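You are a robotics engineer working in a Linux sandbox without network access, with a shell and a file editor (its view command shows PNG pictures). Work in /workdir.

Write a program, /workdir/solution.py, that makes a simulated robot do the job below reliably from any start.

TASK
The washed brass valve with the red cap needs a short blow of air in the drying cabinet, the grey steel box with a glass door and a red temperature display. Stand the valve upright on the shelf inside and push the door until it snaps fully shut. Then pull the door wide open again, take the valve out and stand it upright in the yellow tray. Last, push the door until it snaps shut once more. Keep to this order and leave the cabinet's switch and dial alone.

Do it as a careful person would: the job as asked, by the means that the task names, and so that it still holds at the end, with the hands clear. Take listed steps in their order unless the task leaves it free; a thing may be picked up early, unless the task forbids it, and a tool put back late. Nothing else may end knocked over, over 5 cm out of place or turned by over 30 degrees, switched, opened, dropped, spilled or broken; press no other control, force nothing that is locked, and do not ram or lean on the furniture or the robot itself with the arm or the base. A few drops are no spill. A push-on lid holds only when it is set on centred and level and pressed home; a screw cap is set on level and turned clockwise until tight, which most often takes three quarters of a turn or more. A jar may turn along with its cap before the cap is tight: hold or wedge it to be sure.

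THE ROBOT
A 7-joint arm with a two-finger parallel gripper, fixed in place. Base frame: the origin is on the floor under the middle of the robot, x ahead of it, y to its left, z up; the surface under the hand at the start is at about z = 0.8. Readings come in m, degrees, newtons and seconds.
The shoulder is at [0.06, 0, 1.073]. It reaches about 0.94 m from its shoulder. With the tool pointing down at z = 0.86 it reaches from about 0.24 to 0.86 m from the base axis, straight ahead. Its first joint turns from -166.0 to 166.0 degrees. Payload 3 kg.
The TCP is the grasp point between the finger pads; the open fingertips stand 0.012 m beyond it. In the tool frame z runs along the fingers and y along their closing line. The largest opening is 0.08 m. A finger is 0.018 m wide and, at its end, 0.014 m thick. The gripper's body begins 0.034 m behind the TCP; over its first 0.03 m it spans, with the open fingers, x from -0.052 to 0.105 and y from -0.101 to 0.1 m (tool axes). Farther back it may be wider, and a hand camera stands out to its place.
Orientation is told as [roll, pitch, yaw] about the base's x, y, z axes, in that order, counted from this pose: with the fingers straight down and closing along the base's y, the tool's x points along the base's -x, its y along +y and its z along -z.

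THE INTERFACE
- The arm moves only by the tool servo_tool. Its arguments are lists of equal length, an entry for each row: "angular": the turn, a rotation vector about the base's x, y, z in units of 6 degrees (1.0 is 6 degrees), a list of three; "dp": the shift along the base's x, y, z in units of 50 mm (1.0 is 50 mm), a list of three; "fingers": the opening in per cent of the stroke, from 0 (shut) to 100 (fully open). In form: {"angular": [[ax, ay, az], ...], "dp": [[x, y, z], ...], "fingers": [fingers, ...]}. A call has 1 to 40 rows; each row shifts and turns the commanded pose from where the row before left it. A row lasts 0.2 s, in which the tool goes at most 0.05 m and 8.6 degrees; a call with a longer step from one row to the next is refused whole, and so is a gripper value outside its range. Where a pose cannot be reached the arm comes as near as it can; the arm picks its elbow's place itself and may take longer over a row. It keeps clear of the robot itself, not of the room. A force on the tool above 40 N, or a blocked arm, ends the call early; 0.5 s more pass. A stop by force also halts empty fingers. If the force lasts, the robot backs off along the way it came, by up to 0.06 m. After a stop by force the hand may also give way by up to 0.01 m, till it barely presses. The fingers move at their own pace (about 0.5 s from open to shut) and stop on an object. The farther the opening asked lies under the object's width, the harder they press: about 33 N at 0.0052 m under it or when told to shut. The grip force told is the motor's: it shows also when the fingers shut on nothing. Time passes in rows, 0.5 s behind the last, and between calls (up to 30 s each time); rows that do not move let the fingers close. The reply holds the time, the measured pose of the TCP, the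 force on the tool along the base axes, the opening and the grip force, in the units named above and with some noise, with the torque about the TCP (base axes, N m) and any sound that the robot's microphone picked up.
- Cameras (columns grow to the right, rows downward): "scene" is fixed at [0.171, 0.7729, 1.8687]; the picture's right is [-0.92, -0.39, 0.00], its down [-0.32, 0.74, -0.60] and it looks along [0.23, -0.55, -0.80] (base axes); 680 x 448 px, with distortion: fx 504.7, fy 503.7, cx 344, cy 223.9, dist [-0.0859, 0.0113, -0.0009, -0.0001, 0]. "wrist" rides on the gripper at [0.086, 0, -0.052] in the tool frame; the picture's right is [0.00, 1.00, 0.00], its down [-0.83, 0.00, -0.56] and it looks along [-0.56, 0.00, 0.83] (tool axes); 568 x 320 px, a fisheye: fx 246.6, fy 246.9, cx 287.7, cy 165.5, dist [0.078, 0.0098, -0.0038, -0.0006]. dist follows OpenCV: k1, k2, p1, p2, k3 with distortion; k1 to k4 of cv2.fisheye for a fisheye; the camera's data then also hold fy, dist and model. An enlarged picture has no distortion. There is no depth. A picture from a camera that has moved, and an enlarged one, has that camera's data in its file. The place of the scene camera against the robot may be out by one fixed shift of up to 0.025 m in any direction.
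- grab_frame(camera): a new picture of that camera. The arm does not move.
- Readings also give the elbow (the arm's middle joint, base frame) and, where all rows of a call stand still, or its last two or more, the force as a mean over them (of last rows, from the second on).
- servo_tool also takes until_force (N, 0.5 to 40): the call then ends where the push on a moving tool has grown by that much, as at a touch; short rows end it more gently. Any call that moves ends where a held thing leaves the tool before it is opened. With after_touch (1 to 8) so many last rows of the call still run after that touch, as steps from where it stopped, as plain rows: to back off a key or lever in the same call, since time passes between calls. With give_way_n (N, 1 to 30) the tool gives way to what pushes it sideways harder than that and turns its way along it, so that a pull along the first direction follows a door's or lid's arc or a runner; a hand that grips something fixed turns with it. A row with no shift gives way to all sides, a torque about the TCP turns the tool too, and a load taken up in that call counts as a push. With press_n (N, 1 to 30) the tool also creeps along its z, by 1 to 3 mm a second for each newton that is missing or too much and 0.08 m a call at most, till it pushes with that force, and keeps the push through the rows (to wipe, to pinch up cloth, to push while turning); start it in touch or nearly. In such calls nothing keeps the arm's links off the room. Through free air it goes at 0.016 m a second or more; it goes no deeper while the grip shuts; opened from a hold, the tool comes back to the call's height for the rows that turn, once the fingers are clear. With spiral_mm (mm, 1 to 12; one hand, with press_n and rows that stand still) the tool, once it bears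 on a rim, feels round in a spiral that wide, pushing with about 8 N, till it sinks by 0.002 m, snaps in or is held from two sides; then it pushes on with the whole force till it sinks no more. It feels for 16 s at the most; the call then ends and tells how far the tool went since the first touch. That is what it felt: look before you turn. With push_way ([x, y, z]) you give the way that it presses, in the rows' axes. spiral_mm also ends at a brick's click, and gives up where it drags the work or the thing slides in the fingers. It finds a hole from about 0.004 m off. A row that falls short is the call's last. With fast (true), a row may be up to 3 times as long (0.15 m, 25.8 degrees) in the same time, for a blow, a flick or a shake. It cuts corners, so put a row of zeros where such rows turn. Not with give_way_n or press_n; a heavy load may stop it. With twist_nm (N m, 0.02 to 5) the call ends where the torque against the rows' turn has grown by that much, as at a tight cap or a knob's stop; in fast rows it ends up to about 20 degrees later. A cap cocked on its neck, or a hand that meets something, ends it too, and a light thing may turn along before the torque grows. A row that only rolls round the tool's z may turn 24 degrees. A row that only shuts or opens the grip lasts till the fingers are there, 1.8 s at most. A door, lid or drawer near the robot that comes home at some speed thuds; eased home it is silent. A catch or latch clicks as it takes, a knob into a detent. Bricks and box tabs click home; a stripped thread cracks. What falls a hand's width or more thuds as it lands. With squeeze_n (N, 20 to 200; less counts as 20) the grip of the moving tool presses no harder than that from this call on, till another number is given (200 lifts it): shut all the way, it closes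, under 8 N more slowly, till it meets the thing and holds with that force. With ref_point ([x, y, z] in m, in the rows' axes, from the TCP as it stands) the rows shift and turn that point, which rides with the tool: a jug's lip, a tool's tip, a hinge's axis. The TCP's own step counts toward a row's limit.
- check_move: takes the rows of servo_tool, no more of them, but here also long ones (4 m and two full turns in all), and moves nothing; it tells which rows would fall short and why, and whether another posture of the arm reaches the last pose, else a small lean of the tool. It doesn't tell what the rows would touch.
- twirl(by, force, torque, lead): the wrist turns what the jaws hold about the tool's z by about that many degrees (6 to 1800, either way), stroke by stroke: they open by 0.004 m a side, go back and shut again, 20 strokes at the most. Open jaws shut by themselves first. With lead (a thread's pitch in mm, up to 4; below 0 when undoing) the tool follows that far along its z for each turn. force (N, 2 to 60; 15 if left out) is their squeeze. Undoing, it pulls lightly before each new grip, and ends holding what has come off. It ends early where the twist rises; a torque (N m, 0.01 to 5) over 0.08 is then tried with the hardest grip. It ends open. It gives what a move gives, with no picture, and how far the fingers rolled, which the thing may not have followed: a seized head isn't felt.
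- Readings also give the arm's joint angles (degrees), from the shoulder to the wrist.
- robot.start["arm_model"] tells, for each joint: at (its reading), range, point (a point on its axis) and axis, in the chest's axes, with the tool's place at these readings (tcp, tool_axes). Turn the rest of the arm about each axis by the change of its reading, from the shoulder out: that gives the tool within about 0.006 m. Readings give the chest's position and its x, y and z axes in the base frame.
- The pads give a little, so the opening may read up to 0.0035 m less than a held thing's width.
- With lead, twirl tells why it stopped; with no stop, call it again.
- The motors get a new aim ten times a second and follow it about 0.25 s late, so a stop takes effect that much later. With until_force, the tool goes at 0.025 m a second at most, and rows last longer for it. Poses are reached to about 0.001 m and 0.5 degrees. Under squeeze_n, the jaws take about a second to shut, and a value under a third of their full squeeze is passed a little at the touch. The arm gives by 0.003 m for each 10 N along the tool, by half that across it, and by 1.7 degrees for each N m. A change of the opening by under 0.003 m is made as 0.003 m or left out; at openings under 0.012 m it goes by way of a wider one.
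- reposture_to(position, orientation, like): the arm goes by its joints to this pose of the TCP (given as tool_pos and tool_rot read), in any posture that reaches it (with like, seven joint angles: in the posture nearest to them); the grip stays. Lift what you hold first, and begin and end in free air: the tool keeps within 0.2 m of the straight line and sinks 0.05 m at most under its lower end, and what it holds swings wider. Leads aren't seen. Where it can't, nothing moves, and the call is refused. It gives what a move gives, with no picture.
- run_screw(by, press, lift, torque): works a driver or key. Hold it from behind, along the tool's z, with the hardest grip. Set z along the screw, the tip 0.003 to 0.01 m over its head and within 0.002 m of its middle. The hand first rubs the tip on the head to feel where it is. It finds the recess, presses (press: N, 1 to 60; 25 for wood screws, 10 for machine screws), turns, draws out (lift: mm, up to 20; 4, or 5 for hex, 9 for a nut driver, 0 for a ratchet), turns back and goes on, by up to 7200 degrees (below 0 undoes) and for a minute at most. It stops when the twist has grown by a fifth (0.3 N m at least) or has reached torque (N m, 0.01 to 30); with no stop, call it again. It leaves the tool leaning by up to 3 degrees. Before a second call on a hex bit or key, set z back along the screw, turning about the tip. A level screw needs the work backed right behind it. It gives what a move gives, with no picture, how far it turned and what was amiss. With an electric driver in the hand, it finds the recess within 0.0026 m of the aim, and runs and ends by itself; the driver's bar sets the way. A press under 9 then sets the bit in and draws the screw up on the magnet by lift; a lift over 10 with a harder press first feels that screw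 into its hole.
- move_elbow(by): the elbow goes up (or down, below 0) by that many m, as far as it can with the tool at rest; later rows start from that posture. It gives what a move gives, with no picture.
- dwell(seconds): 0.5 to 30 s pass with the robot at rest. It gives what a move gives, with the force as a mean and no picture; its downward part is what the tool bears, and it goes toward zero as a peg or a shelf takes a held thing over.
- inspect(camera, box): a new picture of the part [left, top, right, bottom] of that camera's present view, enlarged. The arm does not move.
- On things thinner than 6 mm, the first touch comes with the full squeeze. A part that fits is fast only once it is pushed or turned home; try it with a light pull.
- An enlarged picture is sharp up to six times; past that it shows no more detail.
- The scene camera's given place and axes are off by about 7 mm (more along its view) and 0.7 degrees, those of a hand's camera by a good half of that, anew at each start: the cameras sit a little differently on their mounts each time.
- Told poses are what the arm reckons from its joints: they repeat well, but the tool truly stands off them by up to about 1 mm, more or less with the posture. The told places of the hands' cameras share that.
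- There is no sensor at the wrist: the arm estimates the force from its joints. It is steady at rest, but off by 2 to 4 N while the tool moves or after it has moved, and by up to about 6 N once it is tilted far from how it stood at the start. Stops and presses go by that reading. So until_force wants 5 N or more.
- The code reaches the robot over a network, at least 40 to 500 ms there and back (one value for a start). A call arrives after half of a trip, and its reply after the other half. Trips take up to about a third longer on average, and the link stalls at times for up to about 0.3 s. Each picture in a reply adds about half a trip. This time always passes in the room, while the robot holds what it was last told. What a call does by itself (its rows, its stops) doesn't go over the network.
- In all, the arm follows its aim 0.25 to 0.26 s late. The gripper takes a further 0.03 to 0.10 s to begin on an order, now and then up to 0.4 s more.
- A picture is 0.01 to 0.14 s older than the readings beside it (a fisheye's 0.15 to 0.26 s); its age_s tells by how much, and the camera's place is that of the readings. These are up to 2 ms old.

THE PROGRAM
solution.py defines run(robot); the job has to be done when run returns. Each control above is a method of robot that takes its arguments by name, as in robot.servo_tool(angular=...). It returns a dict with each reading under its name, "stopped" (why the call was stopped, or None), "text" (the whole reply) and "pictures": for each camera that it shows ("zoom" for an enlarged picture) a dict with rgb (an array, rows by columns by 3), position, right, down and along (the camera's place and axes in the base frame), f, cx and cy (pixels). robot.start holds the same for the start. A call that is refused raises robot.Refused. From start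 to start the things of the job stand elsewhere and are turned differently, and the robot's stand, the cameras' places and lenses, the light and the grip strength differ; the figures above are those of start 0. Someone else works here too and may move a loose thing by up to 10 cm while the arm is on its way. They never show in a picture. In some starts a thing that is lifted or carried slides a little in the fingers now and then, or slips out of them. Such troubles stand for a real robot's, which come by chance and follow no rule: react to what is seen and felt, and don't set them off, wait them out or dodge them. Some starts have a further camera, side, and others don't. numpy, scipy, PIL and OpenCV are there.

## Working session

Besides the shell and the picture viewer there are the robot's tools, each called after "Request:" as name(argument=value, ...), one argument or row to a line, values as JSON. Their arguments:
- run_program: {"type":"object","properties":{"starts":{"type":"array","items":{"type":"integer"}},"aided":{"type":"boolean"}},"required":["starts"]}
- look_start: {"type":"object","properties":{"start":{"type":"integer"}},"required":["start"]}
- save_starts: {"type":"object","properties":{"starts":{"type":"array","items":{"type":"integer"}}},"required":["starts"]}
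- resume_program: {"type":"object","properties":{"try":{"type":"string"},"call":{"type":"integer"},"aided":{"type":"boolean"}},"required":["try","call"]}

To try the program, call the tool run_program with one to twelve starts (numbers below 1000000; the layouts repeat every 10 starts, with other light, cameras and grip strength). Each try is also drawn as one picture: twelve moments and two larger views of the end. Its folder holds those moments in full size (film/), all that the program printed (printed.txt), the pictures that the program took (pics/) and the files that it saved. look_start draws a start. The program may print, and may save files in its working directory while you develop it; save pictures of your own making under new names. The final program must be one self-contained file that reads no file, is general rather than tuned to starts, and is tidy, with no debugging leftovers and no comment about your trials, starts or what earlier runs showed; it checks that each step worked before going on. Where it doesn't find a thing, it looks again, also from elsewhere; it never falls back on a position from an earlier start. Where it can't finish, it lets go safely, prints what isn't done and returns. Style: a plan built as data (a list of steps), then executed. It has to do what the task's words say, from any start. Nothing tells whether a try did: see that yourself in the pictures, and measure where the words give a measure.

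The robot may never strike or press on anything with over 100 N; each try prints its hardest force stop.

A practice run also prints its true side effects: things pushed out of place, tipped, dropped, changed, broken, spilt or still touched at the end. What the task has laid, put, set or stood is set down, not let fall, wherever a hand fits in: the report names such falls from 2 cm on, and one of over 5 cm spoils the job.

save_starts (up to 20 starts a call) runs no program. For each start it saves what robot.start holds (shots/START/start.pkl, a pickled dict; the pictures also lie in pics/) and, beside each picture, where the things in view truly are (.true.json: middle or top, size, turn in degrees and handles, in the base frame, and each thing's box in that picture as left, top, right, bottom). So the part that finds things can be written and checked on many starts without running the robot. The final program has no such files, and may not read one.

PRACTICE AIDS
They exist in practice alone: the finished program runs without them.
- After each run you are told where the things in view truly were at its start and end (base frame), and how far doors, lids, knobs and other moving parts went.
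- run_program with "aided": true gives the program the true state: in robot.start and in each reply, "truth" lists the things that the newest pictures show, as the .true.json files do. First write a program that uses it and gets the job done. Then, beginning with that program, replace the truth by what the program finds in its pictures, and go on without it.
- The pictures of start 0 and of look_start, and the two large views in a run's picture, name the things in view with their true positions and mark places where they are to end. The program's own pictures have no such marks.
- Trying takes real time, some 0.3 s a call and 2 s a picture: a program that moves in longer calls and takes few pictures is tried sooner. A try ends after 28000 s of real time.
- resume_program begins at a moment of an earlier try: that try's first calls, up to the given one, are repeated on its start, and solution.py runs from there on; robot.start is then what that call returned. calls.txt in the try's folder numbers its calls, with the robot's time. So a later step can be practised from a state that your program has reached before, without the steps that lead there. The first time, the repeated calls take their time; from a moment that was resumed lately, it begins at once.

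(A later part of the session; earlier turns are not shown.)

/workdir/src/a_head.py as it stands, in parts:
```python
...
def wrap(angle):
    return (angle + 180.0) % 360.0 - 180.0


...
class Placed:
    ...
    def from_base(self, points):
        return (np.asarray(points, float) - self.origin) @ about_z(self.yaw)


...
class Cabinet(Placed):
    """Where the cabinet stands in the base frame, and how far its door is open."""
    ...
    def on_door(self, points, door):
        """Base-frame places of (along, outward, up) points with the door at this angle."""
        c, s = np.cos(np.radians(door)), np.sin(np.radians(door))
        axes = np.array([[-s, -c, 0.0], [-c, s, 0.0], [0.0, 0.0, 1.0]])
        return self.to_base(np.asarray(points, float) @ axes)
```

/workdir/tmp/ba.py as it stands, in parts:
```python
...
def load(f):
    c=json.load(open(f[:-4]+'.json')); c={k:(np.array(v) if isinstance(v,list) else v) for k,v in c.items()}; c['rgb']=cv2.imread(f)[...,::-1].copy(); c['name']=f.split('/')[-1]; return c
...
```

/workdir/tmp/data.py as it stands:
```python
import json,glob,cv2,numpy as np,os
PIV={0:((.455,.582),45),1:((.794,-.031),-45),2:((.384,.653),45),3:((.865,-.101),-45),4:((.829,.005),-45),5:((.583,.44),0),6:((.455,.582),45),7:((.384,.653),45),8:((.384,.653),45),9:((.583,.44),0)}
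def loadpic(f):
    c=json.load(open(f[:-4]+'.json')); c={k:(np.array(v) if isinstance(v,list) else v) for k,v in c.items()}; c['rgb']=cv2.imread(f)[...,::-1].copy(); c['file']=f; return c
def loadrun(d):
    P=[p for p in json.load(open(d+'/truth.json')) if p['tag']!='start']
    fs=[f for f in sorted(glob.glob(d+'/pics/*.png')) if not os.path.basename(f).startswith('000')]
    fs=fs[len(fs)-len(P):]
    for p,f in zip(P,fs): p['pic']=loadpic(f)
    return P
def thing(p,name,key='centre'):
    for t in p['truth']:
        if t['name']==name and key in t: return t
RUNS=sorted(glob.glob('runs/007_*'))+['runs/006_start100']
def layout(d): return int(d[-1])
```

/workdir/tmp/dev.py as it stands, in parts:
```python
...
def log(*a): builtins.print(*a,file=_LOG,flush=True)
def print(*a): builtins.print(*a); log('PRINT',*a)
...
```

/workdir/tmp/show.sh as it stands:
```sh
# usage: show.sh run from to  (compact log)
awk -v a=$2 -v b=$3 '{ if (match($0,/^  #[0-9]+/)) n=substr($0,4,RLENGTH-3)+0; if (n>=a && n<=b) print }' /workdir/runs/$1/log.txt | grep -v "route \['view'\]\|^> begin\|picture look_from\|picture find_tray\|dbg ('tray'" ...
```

```bash
cd /workdir && sh tmp/show.sh 009_start110 66 100 | grep -v "dbg ('strays" | head -50;  tail -n +1 runs/009_start110/log.txt | grep -n "Traceback"
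```

```text
  #66 t 101.7 [0.4949,0.3672,0.8405] [0.0,-0.2,-0.1] F[0.1,0.1,-3.5] w 0.0288 30.1 [23,25,17,123,-13,33,49] V [0.494,0.367,0.839] tilt 90 cap [0.552,0.367,0.839] 
  #67 picture stand_valve/carry V [0.494,0.367,0.839] tilt 90 cap [0.552,0.367,0.839] [100.0]
  #68 t 102.9 [0.4949,0.3672,0.8405] [0.0,-0.1,0.0] F[0.0,0.2,-3.5] w 0.0288 30.5 [23,25,17,123,-13,33,49] V [0.494,0.367,0.839] tilt 90 cap [0.552,0.367,0.839] 
  #69 picture stand_valve/carry V [0.494,0.367,0.839] tilt 90 cap [0.552,0.367,0.839] [100.0]
  #70 t 104.0 [0.4949,0.3672,0.8406] [0.0,-0.1,0.0] F[0.0,0.2,-3.5] w 0.0288 29.8 [23,25,17,123,-13,33,49] V [0.494,0.367,0.839] tilt 90 cap [0.552,0.367,0.839] 
  #71 picture stand_valve/carry V [0.494,0.367,0.839] tilt 90 cap [0.552,0.367,0.839] [100.0]
> set_down
  #72 t 105.6 [0.4951,0.3681,0.8265] [0.0,-0.2,0.0] F[-0.1,0.4,-2.8] w 0.0288 30.3 [24,27,16,123,-14,32,50] V [0.494,0.368,0.825] tilt 90 cap [0.552,0.368,0.825] 
  #73 t 108.7 [0.4949,0.3678,0.8184] [0.0,-0.1,0.0] F[-0.4,-1.9,-1.1] w 0.0288 30.1 [24,28,16,122,-14,31,50] V [0.494,0.368,0.817] tilt 91 cap [0.552,0.367,0.816] ['stopped in row 12: the force on the tool changed by as much as wa
  #74 t 110.1 [0.495,0.3679,0.8184] [0.0,-0.1,0.0] F[-0.1,-1.7,0.8] w 0.0598 0.1 [24,28,16,122,-14,31,50] V [0.494,0.368,0.817] tilt 91 cap [0.552,0.368,0.816] 
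  #75 t 113.2 [0.4948,0.3674,0.9481] [0.0,-0.1,0.0] F[0.3,-0.7,0.0] w 0.0598 0.1 [21,13,20,122,-6,46,45] V [0.494,0.368,0.817] tilt 91 cap [0.552,0.368,0.816] 
> find_valve
  #76 t 115.5 [0.5036,0.3206,1.0106] [-2.0,1.3,46.0] F[-0.8,-0.5,2.0] w 0.0598 0.1 [15,4,22,122,-5,54,-6] V [0.494,0.368,0.817] tilt 91 cap [0.552,0.368,0.816] 
  #77 t 117.6 [0.4985,0.2734,1.0713] [0.1,3.7,92.2] F[1.6,1.2,1.4] w 0.0598 0.0 [12,-4,20,123,-2,63,-59] V [0.494,0.368,0.817] tilt 91 cap [0.552,0.368,0.816] 
  #78 t 119.0 [0.4986,0.2734,1.0712] [0.1,3.7,92.1] F[1.5,1.1,1.4] w 0.0799 0.1 [12,-4,20,123,-2,63,-59] V [0.494,0.368,0.817] tilt 91 cap [0.552,0.368,0.816] 
  #79 picture look_closely/look V [0.494,0.368,0.817] tilt 91 cap [0.552,0.368,0.816] [100.0]
  #80 t 121.9 [0.41,0.2858,1.0409] [-8.8,19.8,35.2] F[0.6,-0.3,-0.3] w 0.0799 0.0 [15,-2,26,123,-6,80,7] V [0.494,0.368,0.817] tilt 91 cap [0.552,0.368,0.816] 
  #81 t 123.7 [0.4004,0.3718,1.0709] [0.0,3.5,-2.4] F[0.1,0.0,1.8] w 0.0799 0.1 [24,-6,22,125,6,63,46] V [0.494,0.368,0.817] tilt 91 cap [0.552,0.368,0.816] 
  #82 picture look_closely/look V [0.494,0.368,0.817] tilt 91 cap [0.552,0.368,0.816] [100.0]
      dbg ('cap',([-0.085,-0.222, 0.019]),([ 0.9954, 0.0368,-0.0884]),2,0.92,1.65)
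   valve centre [0.4977 0.3651 0.8159] cap [0.5557 0.3672 0.8159] lean 90 local [-0.1156 -0.193   0.017 ] way -43
> valve_routes shelf
   routes 79 3.6s
  #83 t 129.6 [0.4673,0.3191,1.0446] [-0.2,4.6,29.1] F[-1.4,-0.1,0.4] w 0.0799 0.1 [21,-1,17,123,1,63,8] V [0.494,0.368,0.817] tilt 91 cap [0.552,0.368,0.816] 
  #84 t 131.3 [0.5246,0.2553,1.0154] [1.8,6.6,60.4] F[-1.4,0.3,2.0] w 0.0799 0.0 [17,4,13,121,-3,62,-29] V [0.494,0.368,0.817] tilt 91 cap [0.552,0.368,0.816] 
  #85 t 133.4 [0.4697,0.2809,1.0091] [16.1,1.8,119.2] F[-0.1,1.7,0.5] w 0.0799 0.1 [18,5,17,120,-2,72,-83] V [0.494,0.368,0.817] tilt 91 cap [0.552,0.368,0.816] 
  #86 t 135.6 [0.4145,0.2986,1.0104] [16.4,-20.3,175.5] F[0.5,0.0,0.3] w 0.0799 0.0 [18,5,22,119,0,82,-138] V [0.494,0.368,0.817] tilt 91 cap [0.552,0.368,0.816] 
  #87 t 137.0 [0.5352,0.3667,0.9373] [0.1,-15.3,-178.2] F[-0.1,1.1,2.1] w 0.0799 0.2 [14,26,24,103,-2,65,-144] V [0.494,0.368,0.817] tilt 91 cap [0.552,0.368,0.816] 
   route carry score 1.11 gap 0.017 jr 32 [  14.   26.   24.  104.   -2.   65. -144.]
   grip [-0.1054 -0.2024  0.0199] h-43 p105 slant 15 held 0.071 down [-0.125 -0.28   0.071] h-48 p15
> reach_valve
  #88 t 139.0 [0.5345,0.3661,0.8575] [-0.1,-14.8,-177.8] F[-0.1,1.1,0.5] w 0.0799 0.1 [15,34,23,106,-5,56,-143] V [0.452,0.303,0.817] tilt 91 cap [0.506,0.323,0.816] 
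  #89 t 140.7 [0.5324,0.3666,0.8396] [2.2,-14.4,-178.3] F[0.2,0.3,0.7] w 0.0799 0.1 [16,35,22,105,-8,55,-141] V [0.451,0.303,0.817] tilt 91 cap [0.506,0.323,0.816] ['stops so far: 1,the hardest at 43 N','stopped in row 4: the forc
PRINT stand the valve on the shelf: the hand did not get through (stopped in row 4: the force on the tool passed its limit at 43 N (the readings are from after the stop); the commanded pose is now the measured one)
> let_go
  #90 t 143.4 [0.5441,0.3691,0.8881] [1.7,-14.3,-178.2] F[-0.4,0.8,1.9] w 0.0799 0.1 [15,32,23,102,-6,61,-142] V [0.451,0.303,0.817] tilt 91 cap [0.506,0.323,0.816] ['stops so far: 1,the hardest at 43 N']
  #91 t 147.2 [0.5452,0.3692,0.9679] [1.7,-14.3,-178.2] F[0.6,0.9,1.2] w 0.0799 0.0 [14,26,25,99,-4,70,-142] V [0.451,0.303,0.817] tilt 91 cap [0.506,0.323,0.816] ['stops so far: 1,the hardest at 43 N']
> stand_valve shelf
> valve_routes shelf
   routes 79 3.4s
  #92 t 151.6 [0.5351,0.3663,0.937] [0.0,-15.1,-177.8] F[0.2,1.7,1.2] w 0.0799 0.1 [13,26,26,104,-3,65,-144] V [0.451,0.303,0.817] tilt 91 cap [0.506,0.323,0.816] ['stops so far: 1,the hardest at 43 N']
   route carry score 1.11 gap 0.017 jr 32 [  14.   26.   24.  104.   -2.   65. -144.]
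   grip [-0.1054 -0.2024  0.0199] h-43 p105 slant 15 held 0.071 down [-0.125 -0.28   0.071] h-48 p15
> reach_valve
  #93 t 153.7 [0.535,0.3667,0.8572] [0.0,-15.1,-177.8] F[-0.1,0.4,2.0] w 0.0799 0.1 [14,34,24,105,-6,56,-143] V [0.451,0.303,0.817] tilt 91 cap [0.506,0.323,0.816] ['stops so far: 1,the hardest at 43 N']
  #94 t 155.3 [0.5313,0.368,0.8402] [2.1,-14.7,-178.2] F[-0.7,0.1,7.0] w 0.0799 0.7 [15,36,23,105,-8,56,-141] V [0.451,0.303,0.817] tilt 91 cap [0.506,0.322,0.816] ['stops so far: 2,the hardest at 43 N','stopped in row 4: the forc
PRINT stand the valve on the shelf: the hand did not get through (stopped in row 4: the force on the tool passed its limit at 43 N (the readings are from after the stop); the commanded pose is now the measured one)
> let_go
  #95 t 158.0 [0.5441,0.3692,0.888] [1.7,-14.5,-178.2] F[-0.1,1.2,0.2] w 0.0799 0.1 [14,32,24,102,-7,61,-142] V [0.451,0.303,0.817] tilt 91 cap [0.506,0.322,0.816] ['stops so far: 2,the hardest at 43 N']
  #96 t 161.9 [0.5437,0.3709,0.9681] [1.7,-14.4,-178.1] F[0.0,0.8,1.0] w 0.0799 0.0 [13,26,26,99,-4,70,-142] V [0.451,0.303,0.817] tilt 91 cap [0.506,0.322,0.816] ['stops so far: 2,the hardest at 43 N']
```

View /workdir/runs/009_start110/film.png

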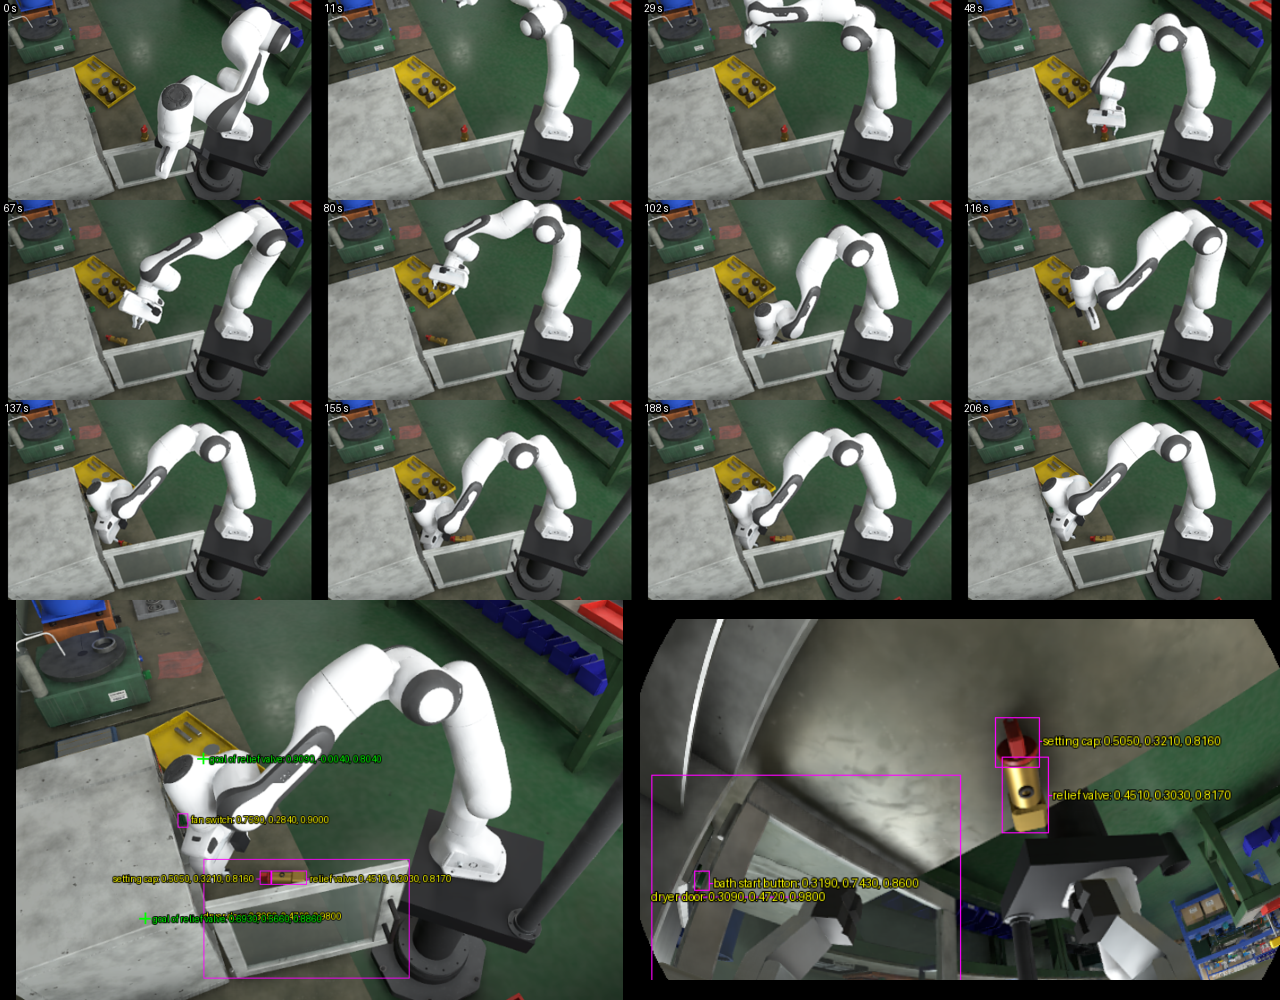

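```bash
cd /workdir && sh tmp/show.sh 009_start101 84 108 | grep -v "dbg ('strays" | cut -c1-200 | head -40; grep "'door'" runs/009_start101/log.txt | head -20
```

```text
  #84 t 146.9 [0.4671,-0.0686,1.0704] [-1.0,84.5,85.5] F[-0.2,-1.4,-0.7] w 0.0378 0.0 [-62,-14,80,141,-61,89,-43] V [0.736,-0.224,0.931] tilt 0 cap [0.736,-0.224,0.989] 
> find_door
  #85 t 149.0 [0.3183,-0.2266,1.1549] [-12.4,49.8,9.5] F[0.2,-2.5,-1.7] w 0.0378 0.1 [-73,-30,46,133,-23,96,-49] V [0.736,-0.224,0.931] tilt 0 cap [0.736,-0.224,0.989] 
  #86 t 150.8 [0.2291,-0.2442,1.307] [0.1,-7.2,-16.9] F[-1.3,0.5,1.0] w 0.0378 0.0 [-86,-49,14,125,17,99,-56] V [0.736,-0.224,0.931] tilt 0 cap None 
  #87 t 152.2 [0.2291,-0.2445,1.3061] [0.0,-7.0,-16.9] F[-0.7,0.5,1.1] w 0.08 0.1 [-86,-49,14,125,17,99,-56] V [0.736,-0.224,0.931] tilt 0 cap None 
      dbg ('door',12.0,0.27,0.23)
  #89 t 155.0 [0.1933,-0.2783,1.2422] [38.3,20.2,-91.6] F[-3.5,1.1,1.2] w 0.08 0.0 [-104,-41,8,135,43,107,5] V [0.736,-0.224,0.931] tilt 0 cap None 
  #90 t 157.2 [0.1136,-0.3241,1.2538] [-0.5,80.2,177.9] F[-5.2,0.9,2.1] w 0.08 0.0 [-131,-35,8,144,72,118,62] V [0.736,-0.224,0.931] tilt 0 cap None 
      dbg ('door',12.5,0.39,0.33)
PRINT pull the door wide open: the door was not made out
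> let_go
  #92 t 160.3 [0.0643,-0.3225,1.2626] [-0.1,80.2,178.3] F[-3.7,-0.1,1.6] w 0.08 0.1 [-133,-30,4,138,67,122,60] V [0.736,-0.224,0.931] tilt 0 cap None 
  #93 t 164.1 [0.0642,-0.3226,1.3423] [0.0,80.1,178.4] F[-4.7,-0.5,1.5] w 0.08 0.2 [-132,-30,2,130,72,126,71] V [0.736,-0.224,0.931] tilt 0 cap None 
> find_door
  #94 t 166.8 [0.1752,-0.2868,1.2945] [40.1,18.2,-94.2] F[-3.4,0.0,1.7] w 0.08 0.1 [-114,-41,10,127,46,113,5] V [0.736,-0.224,0.931] tilt 0 cap None 
  #95 t 169.2 [0.2299,-0.2443,1.306] [-0.3,-6.8,-16.9] F[-1.7,0.4,-0.6] w 0.08 0.0 [-97,-51,20,124,22,102,-62] V [0.736,-0.224,0.931] tilt 0 cap None 
      dbg ('door',12.0,0.26,0.23)
  #97 t 172.1 [0.1902,-0.2829,1.2481] [39.6,17.9,-91.7] F[-4.5,0.4,1.3] w 0.08 0.0 [-113,-43,13,134,46,110,0] V [0.736,-0.224,0.931] tilt 0 cap None 
  #98 t 174.4 [0.1139,-0.3243,1.254] [-0.6,80.3,177.8] F[-4.2,0.9,1.1] w 0.08 0.0 [-131,-35,8,144,72,118,62] V [0.736,-0.224,0.931] tilt 0 cap None 
      dbg ('door',12.5,0.39,0.33)
PRINT pull the door wide open: the door was not made out
> let_go
  #100 t 177.2 [0.0642,-0.3225,1.262] [0.0,80.3,178.4] F[-4.8,0.3,1.5] w 0.08 0.1 [-132,-29,2,139,66,121,60] V [0.736,-0.224,0.931] tilt 0 cap None 
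  #101 t 181.1 [0.0649,-0.3231,1.3424] [0.0,80.2,178.4] F[-6.0,0.3,1.4] w 0.08 0.1 [-132,-30,2,130,72,126,71] V [0.736,-0.224,0.931] tilt 0 cap None 
> find_door
  #102 t 183.8 [0.1758,-0.2869,1.2941] [40.1,18.2,-94.0] F[-2.9,0.4,0.7] w 0.08 0.1 [-114,-41,10,127,46,114,5] V [0.736,-0.224,0.931] tilt 0 cap None 
  #103 t 186.3 [0.2289,-0.2443,1.3065] [0.0,-6.9,-16.9] F[-0.1,0.5,-0.1] w 0.08 0.0 [-97,-51,19,124,22,102,-62] V [0.736,-0.224,0.931] tilt 0 cap None 
      dbg ('door',12.0,0.27,0.22)
  #105 t 189.2 [0.19,-0.2821,1.2481] [39.5,17.7,-91.7] F[-4.0,0.7,1.4] w 0.08 0.0 [-114,-43,14,134,47,110,0] V [0.736,-0.224,0.931] tilt 0 cap None 
  #106 t 191.4 [0.1135,-0.324,1.2542] [-0.6,80.4,177.8] F[-5.6,0.6,0.7] w 0.08 0.1 [-131,-35,8,144,72,118,62] V [0.736,-0.224,0.931] tilt 0 cap None 
      dbg ('door',12.5,0.39,0.33)
PRINT pull the door wide open: the door was not made out
> let_go
  #108 t 194.4 [0.0637,-0.3221,1.2622] [0.0,80.3,178.4] F[-5.0,0.3,2.2] w 0.08 0.1 [-133,-29,4,138,67,122,60] V [0.736,-0.224,0.931] tilt 0 cap None 
      dbg ('door', 97.5, 0.74, 0.46)
      dbg ('door', -0.5, 0.35, 0.19)
      dbg ('door', 12.0, 0.27, 0.23)
      dbg ('door', 12.5, 0.39, 0.33)
      dbg ('door', 12.0, 0.26, 0.23)
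      dbg ('door', 12.5, 0.39, 0.33)
      dbg ('door', 12.0, 0.27, 0.22)
      dbg ('door', 12.5, 0.39, 0.33)
      dbg ('door', 12.0, 0.27, 0.23)
      dbg ('door', 12.5, 0.39, 0.32)
      dbg ('door', 12.0, 0.27, 0.23)
      dbg ('door', 12.5, 0.4, 0.33)
```

```bash
cd /workdir && cat > tmp/brief.sh <<'EOF'
grep -E "PRINT|left the tool|^   grip|valve centre|^> carry|Traceback|Error|passed its limit|routes 0" /workdir/runs/$1/log.txt | sed -e 's/, /,/g' -e "s/ F \[.*\] w / w /" -e "s/\['stopped in row \([0-9]*\): the held.*/ LEFT row \1/" | awk '/valve centre/{v=$0; next} /^   grip/{print v; print; next} !/^> carry/{print}' | sed -e 's/valve centre.*lean/valve lean/' | cut -c1-190
EOF
sh tmp/brief.sh 009_start105; echo; sh tmp/brief.sh 009_start109
```

```text
   valve lean 0 local [-0.1191 -0.3292  0.058 ] way 0
   grip [-0.1205 -0.3267  0.0718] h-60 p15 slant 15 held 0.071 down [ 0.09  -0.18   0.157] h-12 p15
  #41 t 63.1 [0.4597,0.2027,0.8909] [-0.2,74.6,146.6] w 0.0 30.3 [41,14,8,147,-93,75,-20] V [0.522,0.125,0.82] tilt 87 cap [0.564,0.085,0.823]  LEFT row 5
PRINT stand the valve on the shelf: the valve is not in the fingers
   valve lean 90 local [-0.0516 -0.3257  0.017 ] way -40
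   grip [-0.0616 -0.3173  0.02  ] h140 p90 slant 180 held 0.045 down [-0.125 -0.18   0.02 ] h-135 p90
PRINT stand the valve on the shelf: the valve is not in the fingers
   valve lean 90 local [-0.1004 -0.2564  0.017 ] way -57
   grip [-0.0929 -0.268   0.0199] h-57 p105 slant 15 held 0.071 down [-0.125 -0.22   0.071] h-36 p15
PRINT stand the valve on the shelf: the valve is not in the fingers
   valve lean 90 local [-0.1016 -0.2552  0.017 ] way -57
   grip [-0.0942 -0.2668  0.0199] h-57 p105 slant 15 held 0.071 down [-0.125 -0.16   0.071] h-12 p15
   valve lean 0 local [-0.1218 -0.1618  0.058 ] way 0
   grip [-0.1246 -0.1612  0.0718] h-12 p15 slant 15 held 0.071 down [ 0.09  -0.18   0.157] h-12 p15
   valve lean 0 local [ 0.0926 -0.1816  0.144 ] way 0
   grip [ 0.09   -0.181   0.1583] h-12 p25 slant 25 held 0.071 down [ 0.0022 -0.8989  0.075 ] h-72 p25
PRINT All steps are done.

   valve lean 0 local [-0.2142 -0.1347  0.058 ] way 0
   grip [-0.217  -0.1341  0.0718] h-12 p15 slant 15 held 0.071 down [ 0.09  -0.18   0.157] h-12 p15
   valve lean 0 local [ 0.0925 -0.1813  0.144 ] way 0
   grip [ 0.0898 -0.1807  0.1583] h-12 p25 slant 25 held 0.071 down [-0.0856 -0.8488  0.075 ] h-72 p25
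  #124 t 220.7 [0.4243,0.0753,0.8904] [0.6,64.9,112.6] w 0.0 27.4 [70,9,-33,151,-64,68,-24] V [0.464,0.045,0.821] tilt 87 cap [0.486,-0.008,0.825]  LEFT row 12
PRINT stand the valve in the tray: the valve is not in the fingers
   valve lean 90 local [-0.1219 -0.4126  0.017 ] way -65
   grip [-0.1277 -0.4003  0.0199] h-65 p78 slant -12 held 0.045 down [-0.125 -0.24   0.02 ] h-90 p78
PRINT stand the valve in the tray: the tray no longer stands where it was
   valve lean 90 local [-0.126  -0.4128  0.017 ] way -65
   grip [-0.1318 -0.4005  0.0199] h-65 p78 slant -12 held 0.045 down [-0.125 -0.24   0.02 ] h-45 p78
PRINT stand the valve in the tray: the tray no longer stands where it was
   valve lean 90 local [-0.1262 -0.4138  0.017 ] way -64
   grip [-0.1324 -0.4009  0.0197] h-64 p64 slant -26 held 0.045 down [-0.125 -0.24   0.02 ] h-45 p64
PRINT stand the valve in the tray: the valve is not in the fingers
   routes 0 1.3s
PRINT stand the valve in the tray: the hand can't get at the valve
   routes 0 1.2s
PRINT stand the valve in the tray: the hand can't get at the valve
PRINT Not done: stand the valve in the tray; push the door shut again
```

```bash
cd /workdir && sh tmp/show.sh 009_start101 72 83 | grep -v "dbg ('strays" | cut -c1-170 | tail -12; sh tmp/show.sh 009_start105 58 110 | awk '/^> carry/,/PRINT/' | grep -v "strays\|picture" | cut -c1-190;  sh tmp/show.sh 009_start109 190 223 | awk '/^> carry/,/routes 0/' | grep -v "strays\|picture\|w 0.0[0578]" | cut -c1-190 | head -20
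```

```text
  #75 t 125.2 [0.5013,-0.1579,0.9954] [0.9,85.4,111.2] F[-2.3,0.0,0.5] w 0.08 0.1 [-88,-26,89,151,-93,54,-24] V [0.736,-0.224,0.931] tilt 0 cap [0.736,-0.224,0.989] 
  #76 t 126.6 [0.5013,-0.1583,0.995] [2.0,85.2,112.4] F[-2.6,-0.7,0.0] w 0.045 0.1 [-88,-26,89,152,-93,54,-24] V [0.736,-0.224,0.931] tilt 0 cap [0.736,-0.224,0.989] 
   route ['view','grip','pull','release','off'] score 0.86 gap 0.025 jr 22 [-87. -27.  88. 152. -93.  53. -24.]
  #77 t 128.9 [0.5314,-0.2422,0.9866] [-1.4,84.8,109.0] F[-2.0,-0.7,-0.2] w 0.045 0.2 [-113,-30,101,143,-106,47,-18] V [0.736,-0.224,0.931] tilt 0 cap [0.736,-0.224,0.989
  #78 t 130.3 [0.5279,-0.2459,0.9862] [0.5,84.8,110.3] F[-9.7,-7.8,0.1] w 0.012 33.2 [-114,-30,101,143,-106,47,-18] V [0.736,-0.224,0.931] tilt 0 cap [0.736,-0.224,0.989]
  #79 t 132.2 [0.52,-0.2354,0.986] [0.9,84.7,108.9] F[-16.7,-4.6,-0.4] w 0.012 33.0 [-110,-29,99,145,-102,48,-20] V [0.736,-0.224,0.931] tilt 0 cap [0.736,-0.224,0.989] 
  #80 t 134.0 [0.5137,-0.2271,0.9861] [1.8,84.7,107.9] F[-10.5,-8.7,-0.7] w 0.012 33.5 [-108,-29,99,146,-98,50,-22] V [0.736,-0.224,0.931] tilt 0 cap [0.736,-0.224,0.989]
  #81 t 138.7 [0.4635,-0.1195,0.9861] [2.9,84.8,88.9] F[-20.8,-5.9,-1.7] w 0.0118 32.5 [-94,-26,105,145,-60,73,-36] V [0.736,-0.224,0.931] tilt 0 cap [0.736,-0.224,0.989]
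PRINT pull the door wide open: the hand did not get through (it fell short)
> let_go
  #82 t 140.5 [0.4638,-0.1186,0.9863] [3.1,84.8,89.0] F[-1.0,-0.3,-0.7] w 0.0378 0.1 [-94,-26,105,144,-60,73,-36] V [0.736,-0.224,0.931] tilt 0 cap [0.736,-0.224,0.989] 
  #83 t 143.2 [0.4736,-0.0652,0.9922] [-1.1,84.5,85.4] F[-0.9,-1.5,-1.3] w 0.0378 0.0 [-91,-27,108,141,-53,77,-38] V [0.736,-0.224,0.931] tilt 0 cap [0.736,-0.224,0.989] 
> carry
  #61 t 109.2 [0.5224,0.1244,0.8174] [-0.4,-0.2,-40.5] F[-0.1,-0.9,1.1] w 0.0 30.6 [62,24,-42,139,36,28,30] V [0.476,0.198,0.817] tilt 91 cap [0.507,0.149,0.816] 
PRINT stand the valve on the shelf: the valve is not in the fingers
> carry
  #77 t 142.5 [0.491,0.1734,0.8181] [0.1,-14.8,122.2] F[-1.6,-0.5,0.6] w 0.0288 39.8 [50,19,-28,138,44,35,-138] V [0.476,0.198,0.817] tilt 91 cap [0.507,0.149,0.816] 
      dbg ('held',([-0.004 , 0.0023, 0.0018]),([-0.0151, 0.0004,-0.0509]),0.6125427430994791)
  #79 t 143.8 [0.4919,0.1741,0.8323] [-0.1,-14.8,122.2] F[-1.9,-0.2,0.5] w 0.03 0.3 [50,17,-30,139,41,36,-136] V [0.477,0.199,0.817] tilt 91 cap [0.508,0.151,0.816] 
PRINT stand the valve on the shelf: the valve is not in the fingers
> carry
  #98 t 183.5 [0.4897,0.1747,0.8182] [-0.2,-14.8,122.5] F[-0.2,-0.4,-0.2] w 0.0288 40.2 [40,18,-18,139,39,33,-136] V [0.475,0.198,0.817] tilt 91 cap [0.506,0.15,0.816] 
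      dbg ('held',([-0.0032, 0.0026, 0.0014]),([-0.0161, 0.0011,-0.0541]),0.6232929969433905)
  #100 t 184.8 [0.4902,0.1747,0.8308] [-0.3,-14.6,122.5] F[-1.1,0.5,-4.2] w 0.0288 39.5 [40,16,-19,140,37,34,-133] V [0.476,0.198,0.829] tilt 90 cap [0.506,0.15,0.829] 
      dbg ('held',([-0.0032, 0.0022, 0.0011]),([-0.0194, 0.    ,-0.0638]),0.5687197681717296)
  #102 t 186.5 [0.4592,0.1819,0.8404] [-0.2,-14.6,122.6] F[0.3,-0.2,-4.8] w 0.0288 40.3 [42,11,-18,145,36,32,-130] V [0.445,0.206,0.839] tilt 90 cap [0.475,0.157,0.839] 
      dbg ('held',([-0.0034, 0.0018, 0.0009]),([-0.0175, 0.001 ,-0.0583]),0.6626775054172065)
  #104 t 191.3 [0.4597,0.2819,0.8922] [-1.2,75.0,166.5] F[2.0,-1.3,-2.2] w 0.0288 40.1 [83,16,-30,146,-105,61,-17] V [0.462,0.282,0.864] tilt 1 cap [0.462,0.281,0.921] 
      dbg ('held',([-0.0022, 0.0013,-0.0007]),([-0.008 , 0.0021,-0.0281]),0.50010612356398)
  #106 t 192.6 [0.4614,0.2803,0.8903] [0.3,75.1,167.9] F[1.8,-1.6,-1.6] w 0.0288 40.2 [83,17,-30,146,-106,61,-17] V [0.463,0.28,0.862] tilt 1 cap [0.464,0.28,0.92] 
      dbg ('held',([-0.0019, 0.0014,-0.0004]),([-0.0147, 0.0013,-0.0495]),0.46307918861866293)
  #108 t 193.8 [0.4613,0.2804,0.8903] [0.3,75.1,167.9] F[1.9,-1.5,-1.7] w 0.0288 40.0 [83,17,-30,146,-106,61,-17] V [0.463,0.28,0.862] tilt 1 cap [0.464,0.28,0.92] 
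      dbg ('held',([-0.0018, 0.0014, 0.    ]),([-0.0146, 0.0007,-0.0494]),0.4429271485477839)
> set_down
  #110 t 195.5 [0.4605,0.2809,0.8765] [0.4,75.1,168.0] F[2.4,-1.2,-0.2] w 0.0288 40.2 [83,20,-29,145,-105,60,-15] V [0.462,0.281,0.848] tilt 0 cap [0.463,0.28,0.906] 
> carry
  #204 t 362.2 [0.4517,0.0393,0.8173] [0.0,26.0,115.2] F[-0.4,0.4,1.2] w 0.0 18.8 [109,-41,-103,152,-93,62,-35] V [0.537,0.042,0.817] tilt 91 cap [0.532,-0.015,0.816] 
PRINT stand the valve in the tray: the valve is not in the fingers
> let_go
  #205 t 364.9 [0.4416,0.0586,0.863] [0.0,26.0,115.2] F[-0.6,-0.7,1.0] w 0.0 19.3 [102,-40,-90,154,-84,65,-38] V [0.537,0.042,0.817] tilt 91 cap [0.532,-0.015,0.816] 
  #206 t 368.7 [0.4424,0.0604,0.9424] [-0.1,25.9,115.2] F[-1.0,-2.2,1.4] w 0.0 19.0 [88,-44,-70,154,-73,73,-47] V [0.537,0.042,0.817] tilt 91 cap [0.532,-0.015,0.816] 
> stand_valve tray
> find_valve
  #207 t 370.3 [0.4129,0.0184,0.9597] [2.3,25.0,117.9] F[-0.7,-0.3,1.3] w 0.0 19.1 [76,-53,-63,160,-73,79,-55] V [0.537,0.042,0.817] tilt 91 cap [0.532,-0.015,0.816] 
  #208 t 372.3 [0.3876,-0.0297,1.0707] [0.0,3.5,47.2] F[-0.4,-1.4,-0.4] w 0.0 19.4 [63,-68,-52,150,-47,92,-8] V [0.537,0.042,0.817] tilt 91 cap [0.532,-0.015,0.816] 
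      dbg ('cap',([-0.056,-0.455, 0.022]),([ 0.1888,-0.8793,-0.4373]),2,0.81,1.86)
   valve centre [0.5174 0.0341 0.8444] cap [ 0.5284 -0.0169  0.8191] lean 116 local [-0.0645 -0.4176  0.0406] way -78
> valve_routes tray
   routes 0 1.3s
```

```bash
cd /workdir && cat > tmp/caberr.py <<'EOF'
import sys,pickle; sys.path.insert(0,'tmp')
from data import *
exec(open('src/a_head.py').read()); np.set_printoptions(precision=1,suppress=True,linewidth=170)
for d in sorted(sum([glob.glob('runs/%s_*'%a) for a in sys.argv[1:]],[])):
    f=glob.glob(d+'/state_*_survey.pkl')
    if not f: continue
    S=pickle.load(open(f[0],'rb')); c=Cabinet(*S['cabinet']); o,yaw=PIV[layout(d)]; T=Cabinet(np.array([*o,.8]),yaw)
    print(d[5:],'hinge',T.from_base(c.origin)*1000,'yaw %.2f'%wrap(c.yaw-yaw),'handle',(T.from_base(c.on_door([.338,.039,.19],0))-T.from_base(T.on_door([.338,.039,.19],0)))*1000,'door',c.door,'mount',S['mount']*1000)
EOF
python tmp/caberr.py 008 009; grep -A8 "^> pull_handle" runs/009_start10[59]/log.txt runs/008_start104/log.txt | tail -0; for r in 008_start104 009_start105 009_start109; do awk '/^> pull_handle/,/^> reach_edge/' runs/$r/log.txt | grep " t " | tail -7 | cut -c1-125; echo; done
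```

```text
008_start104 hinge [ 3.2  1.5 -1.6] yaw -0.25 handle [ 1.8  1.6 -1.6] door 98.0 mount [3.  0.9 5.2 0.4 0.4 3.1]
009_start101 hinge [ 6.4  3.2 -2.5] yaw -0.57 handle [ 3.   3.6 -2.5] door 97.5 mount [-0.  -1.3  1.1  2.8 -1.6 -4. ]
009_start103 hinge [ 1.8  0.  -1. ] yaw -0.21 handle [ 0.5  0.2 -1. ] door 98.0 mount [ 0.7  2.   2.6 -4.2  3.1 -3. ]
009_start105 hinge [ 2.8  0.8 -1.5] yaw -0.41 handle [ 0.4  1.1 -1.5] door 98.5 mount [-0.7  1.8  0.9  4.7  3.  -4. ]
009_start109 hinge [ 3.   0.  -1.9] yaw -0.23 handle [ 1.7  0.2 -1.9] door 98.5 mount [ 3.   7.7  3.5 -0.8 -6.4  6.5]
009_start110 hinge [ 2.5  0.2 -1.1] yaw -0.17 handle [ 1.5  0.3 -1.1] door 98.0 mount [-0.9  3.9  7.1 -4.7 -0.6  5.6]
  #80 t 152.3 [0.5646, -0.2063, 0.9895] [-1.1, 85.0, 109.6] F [0.4, -2.6, -1.4] w 0.0451 0.0 [-110, -38, 101, 139, -95, 41, -
  #81 t 154.0 [0.5623, -0.2078, 0.9882] [-0.2, 84.9, 110.2] F [-4.4, -4.8, -1.6] w 0.0118 41.2 [-110, -38, 101, 139, -95, 41,
  #82 t 156.1 [0.5541, -0.1969, 0.9882] [0.4, 84.8, 108.9] F [-7.2, -2.7, -3.6] w 0.0118 41.2 [-108, -38, 101, 140, -90, 43, 
  #83 t 158.1 [0.5485, -0.1894, 0.9882] [0.7, 84.8, 107.2] F [-3.8, -8.5, -3.0] w 0.0118 41.0 [-106, -37, 101, 141, -86, 45, 
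  #84 t 163.0 [0.4993, -0.0817, 0.9881] [1.3, 84.7, 87.7] F [-10.6, -8.1, -0.3] w 0.0118 41.2 [-96, -34, 110, 138, -52, 72, -
  #85 t 165.2 [0.4991, -0.0814, 0.9881] [1.2, 84.7, 87.5] F [1.4, -3.9, -0.2] w 0.0348 0.0 [-96, -33, 109, 138, -52, 72, -42]
  #86 t 166.7 [0.5069, -0.0085, 0.9892] [1.2, 84.7, 88.0] F [3.5, -4.2, 0.0] w 0.0348 0.1 [-93, -35, 115, 132, -45, 79, -44] 

  #171 t 295.2 [0.5448, 0.1023, 0.9878] [0.0, 84.8, 155.5] F [2.4, 1.0, 2.3] w 0.045 0.0 [13, -1, 15, 154, -122, 69, -23] V [
  #172 t 296.7 [0.545, 0.1009, 0.9883] [0.1, 84.7, 155.4] F [2.8, -1.9, 3.3] w 0.0117 40.3 [13, -1, 15, 153, -122, 68, -23] V
  #173 t 298.5 [0.5313, 0.1028, 0.9882] [0.8, 84.5, 154.2] F [-0.5, -3.9, 5.5] w 0.0117 40.2 [14, -2, 16, 155, -118, 70, -24]
  #174 t 300.4 [0.521, 0.1046, 0.988] [0.7, 84.7, 152.0] F [3.1, -3.9, 3.6] w 0.0117 40.2 [15, -2, 17, 155, -114, 72, -24] V 
  #175 t 305.1 [0.4103, 0.1451, 0.9881] [0.5, 84.6, 131.8] F [0.5, -7.6, 2.2] w 0.0117 40.0 [26, 0, 29, 153, -75, 91, -26] V 
  #176 t 306.9 [0.4104, 0.145, 0.9881] [0.7, 84.6, 131.9] F [4.7, -0.3, 1.6] w 0.0348 0.0 [26, 0, 29, 153, -75, 91, -27] V [0
  #177 t 308.2 [0.3641, 0.2013, 0.9884] [0.6, 84.6, 132.4] F [2.4, -0.6, 2.8] w 0.0348 0.1 [32, 3, 34, 148, -67, 98, -26] V [

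  #79 t 131.3 [0.5455, 0.1025, 0.9877] [0.7, 84.9, 156.8] F [-0.1, 0.1, -0.2] w 0.0446 0.1 [14, -1, 14, 154, -123, 69, -23] V
  #80 t 132.9 [0.5458, 0.1006, 0.988] [0.5, 84.9, 156.3] F [-0.1, -2.9, 0.3] w 0.0119 38.2 [14, -1, 14, 154, -123, 69, -23] V
  #81 t 134.8 [0.532, 0.1025, 0.9877] [0.6, 84.7, 154.3] F [-4.2, -5.2, 1.6] w 0.0119 37.6 [15, -2, 15, 155, -119, 70, -24] V
  #82 t 136.8 [0.5216, 0.1041, 0.9876] [-0.6, 84.9, 151.0] F [1.7, -1.7, -0.2] w 0.0119 38.2 [16, -2, 16, 155, -115, 72, -24]
  #83 t 141.5 [0.4106, 0.1453, 0.9877] [0.2, 84.8, 131.8] F [-0.5, -6.8, 0.1] w 0.0119 38.1 [27, 0, 28, 153, -76, 91, -26] V 
  #84 t 143.3 [0.4106, 0.1453, 0.9877] [0.3, 84.8, 131.7] F [2.2, -0.4, -0.3] w 0.0349 0.0 [27, 0, 28, 153, -76, 91, -26] V [
  #85 t 144.6 [0.3643, 0.2008, 0.9878] [0.4, 84.8, 132.4] F [1.4, 0.6, 0.5] w 0.0349 0.1 [33, 4, 33, 149, -67, 98, -25] V [0.
```

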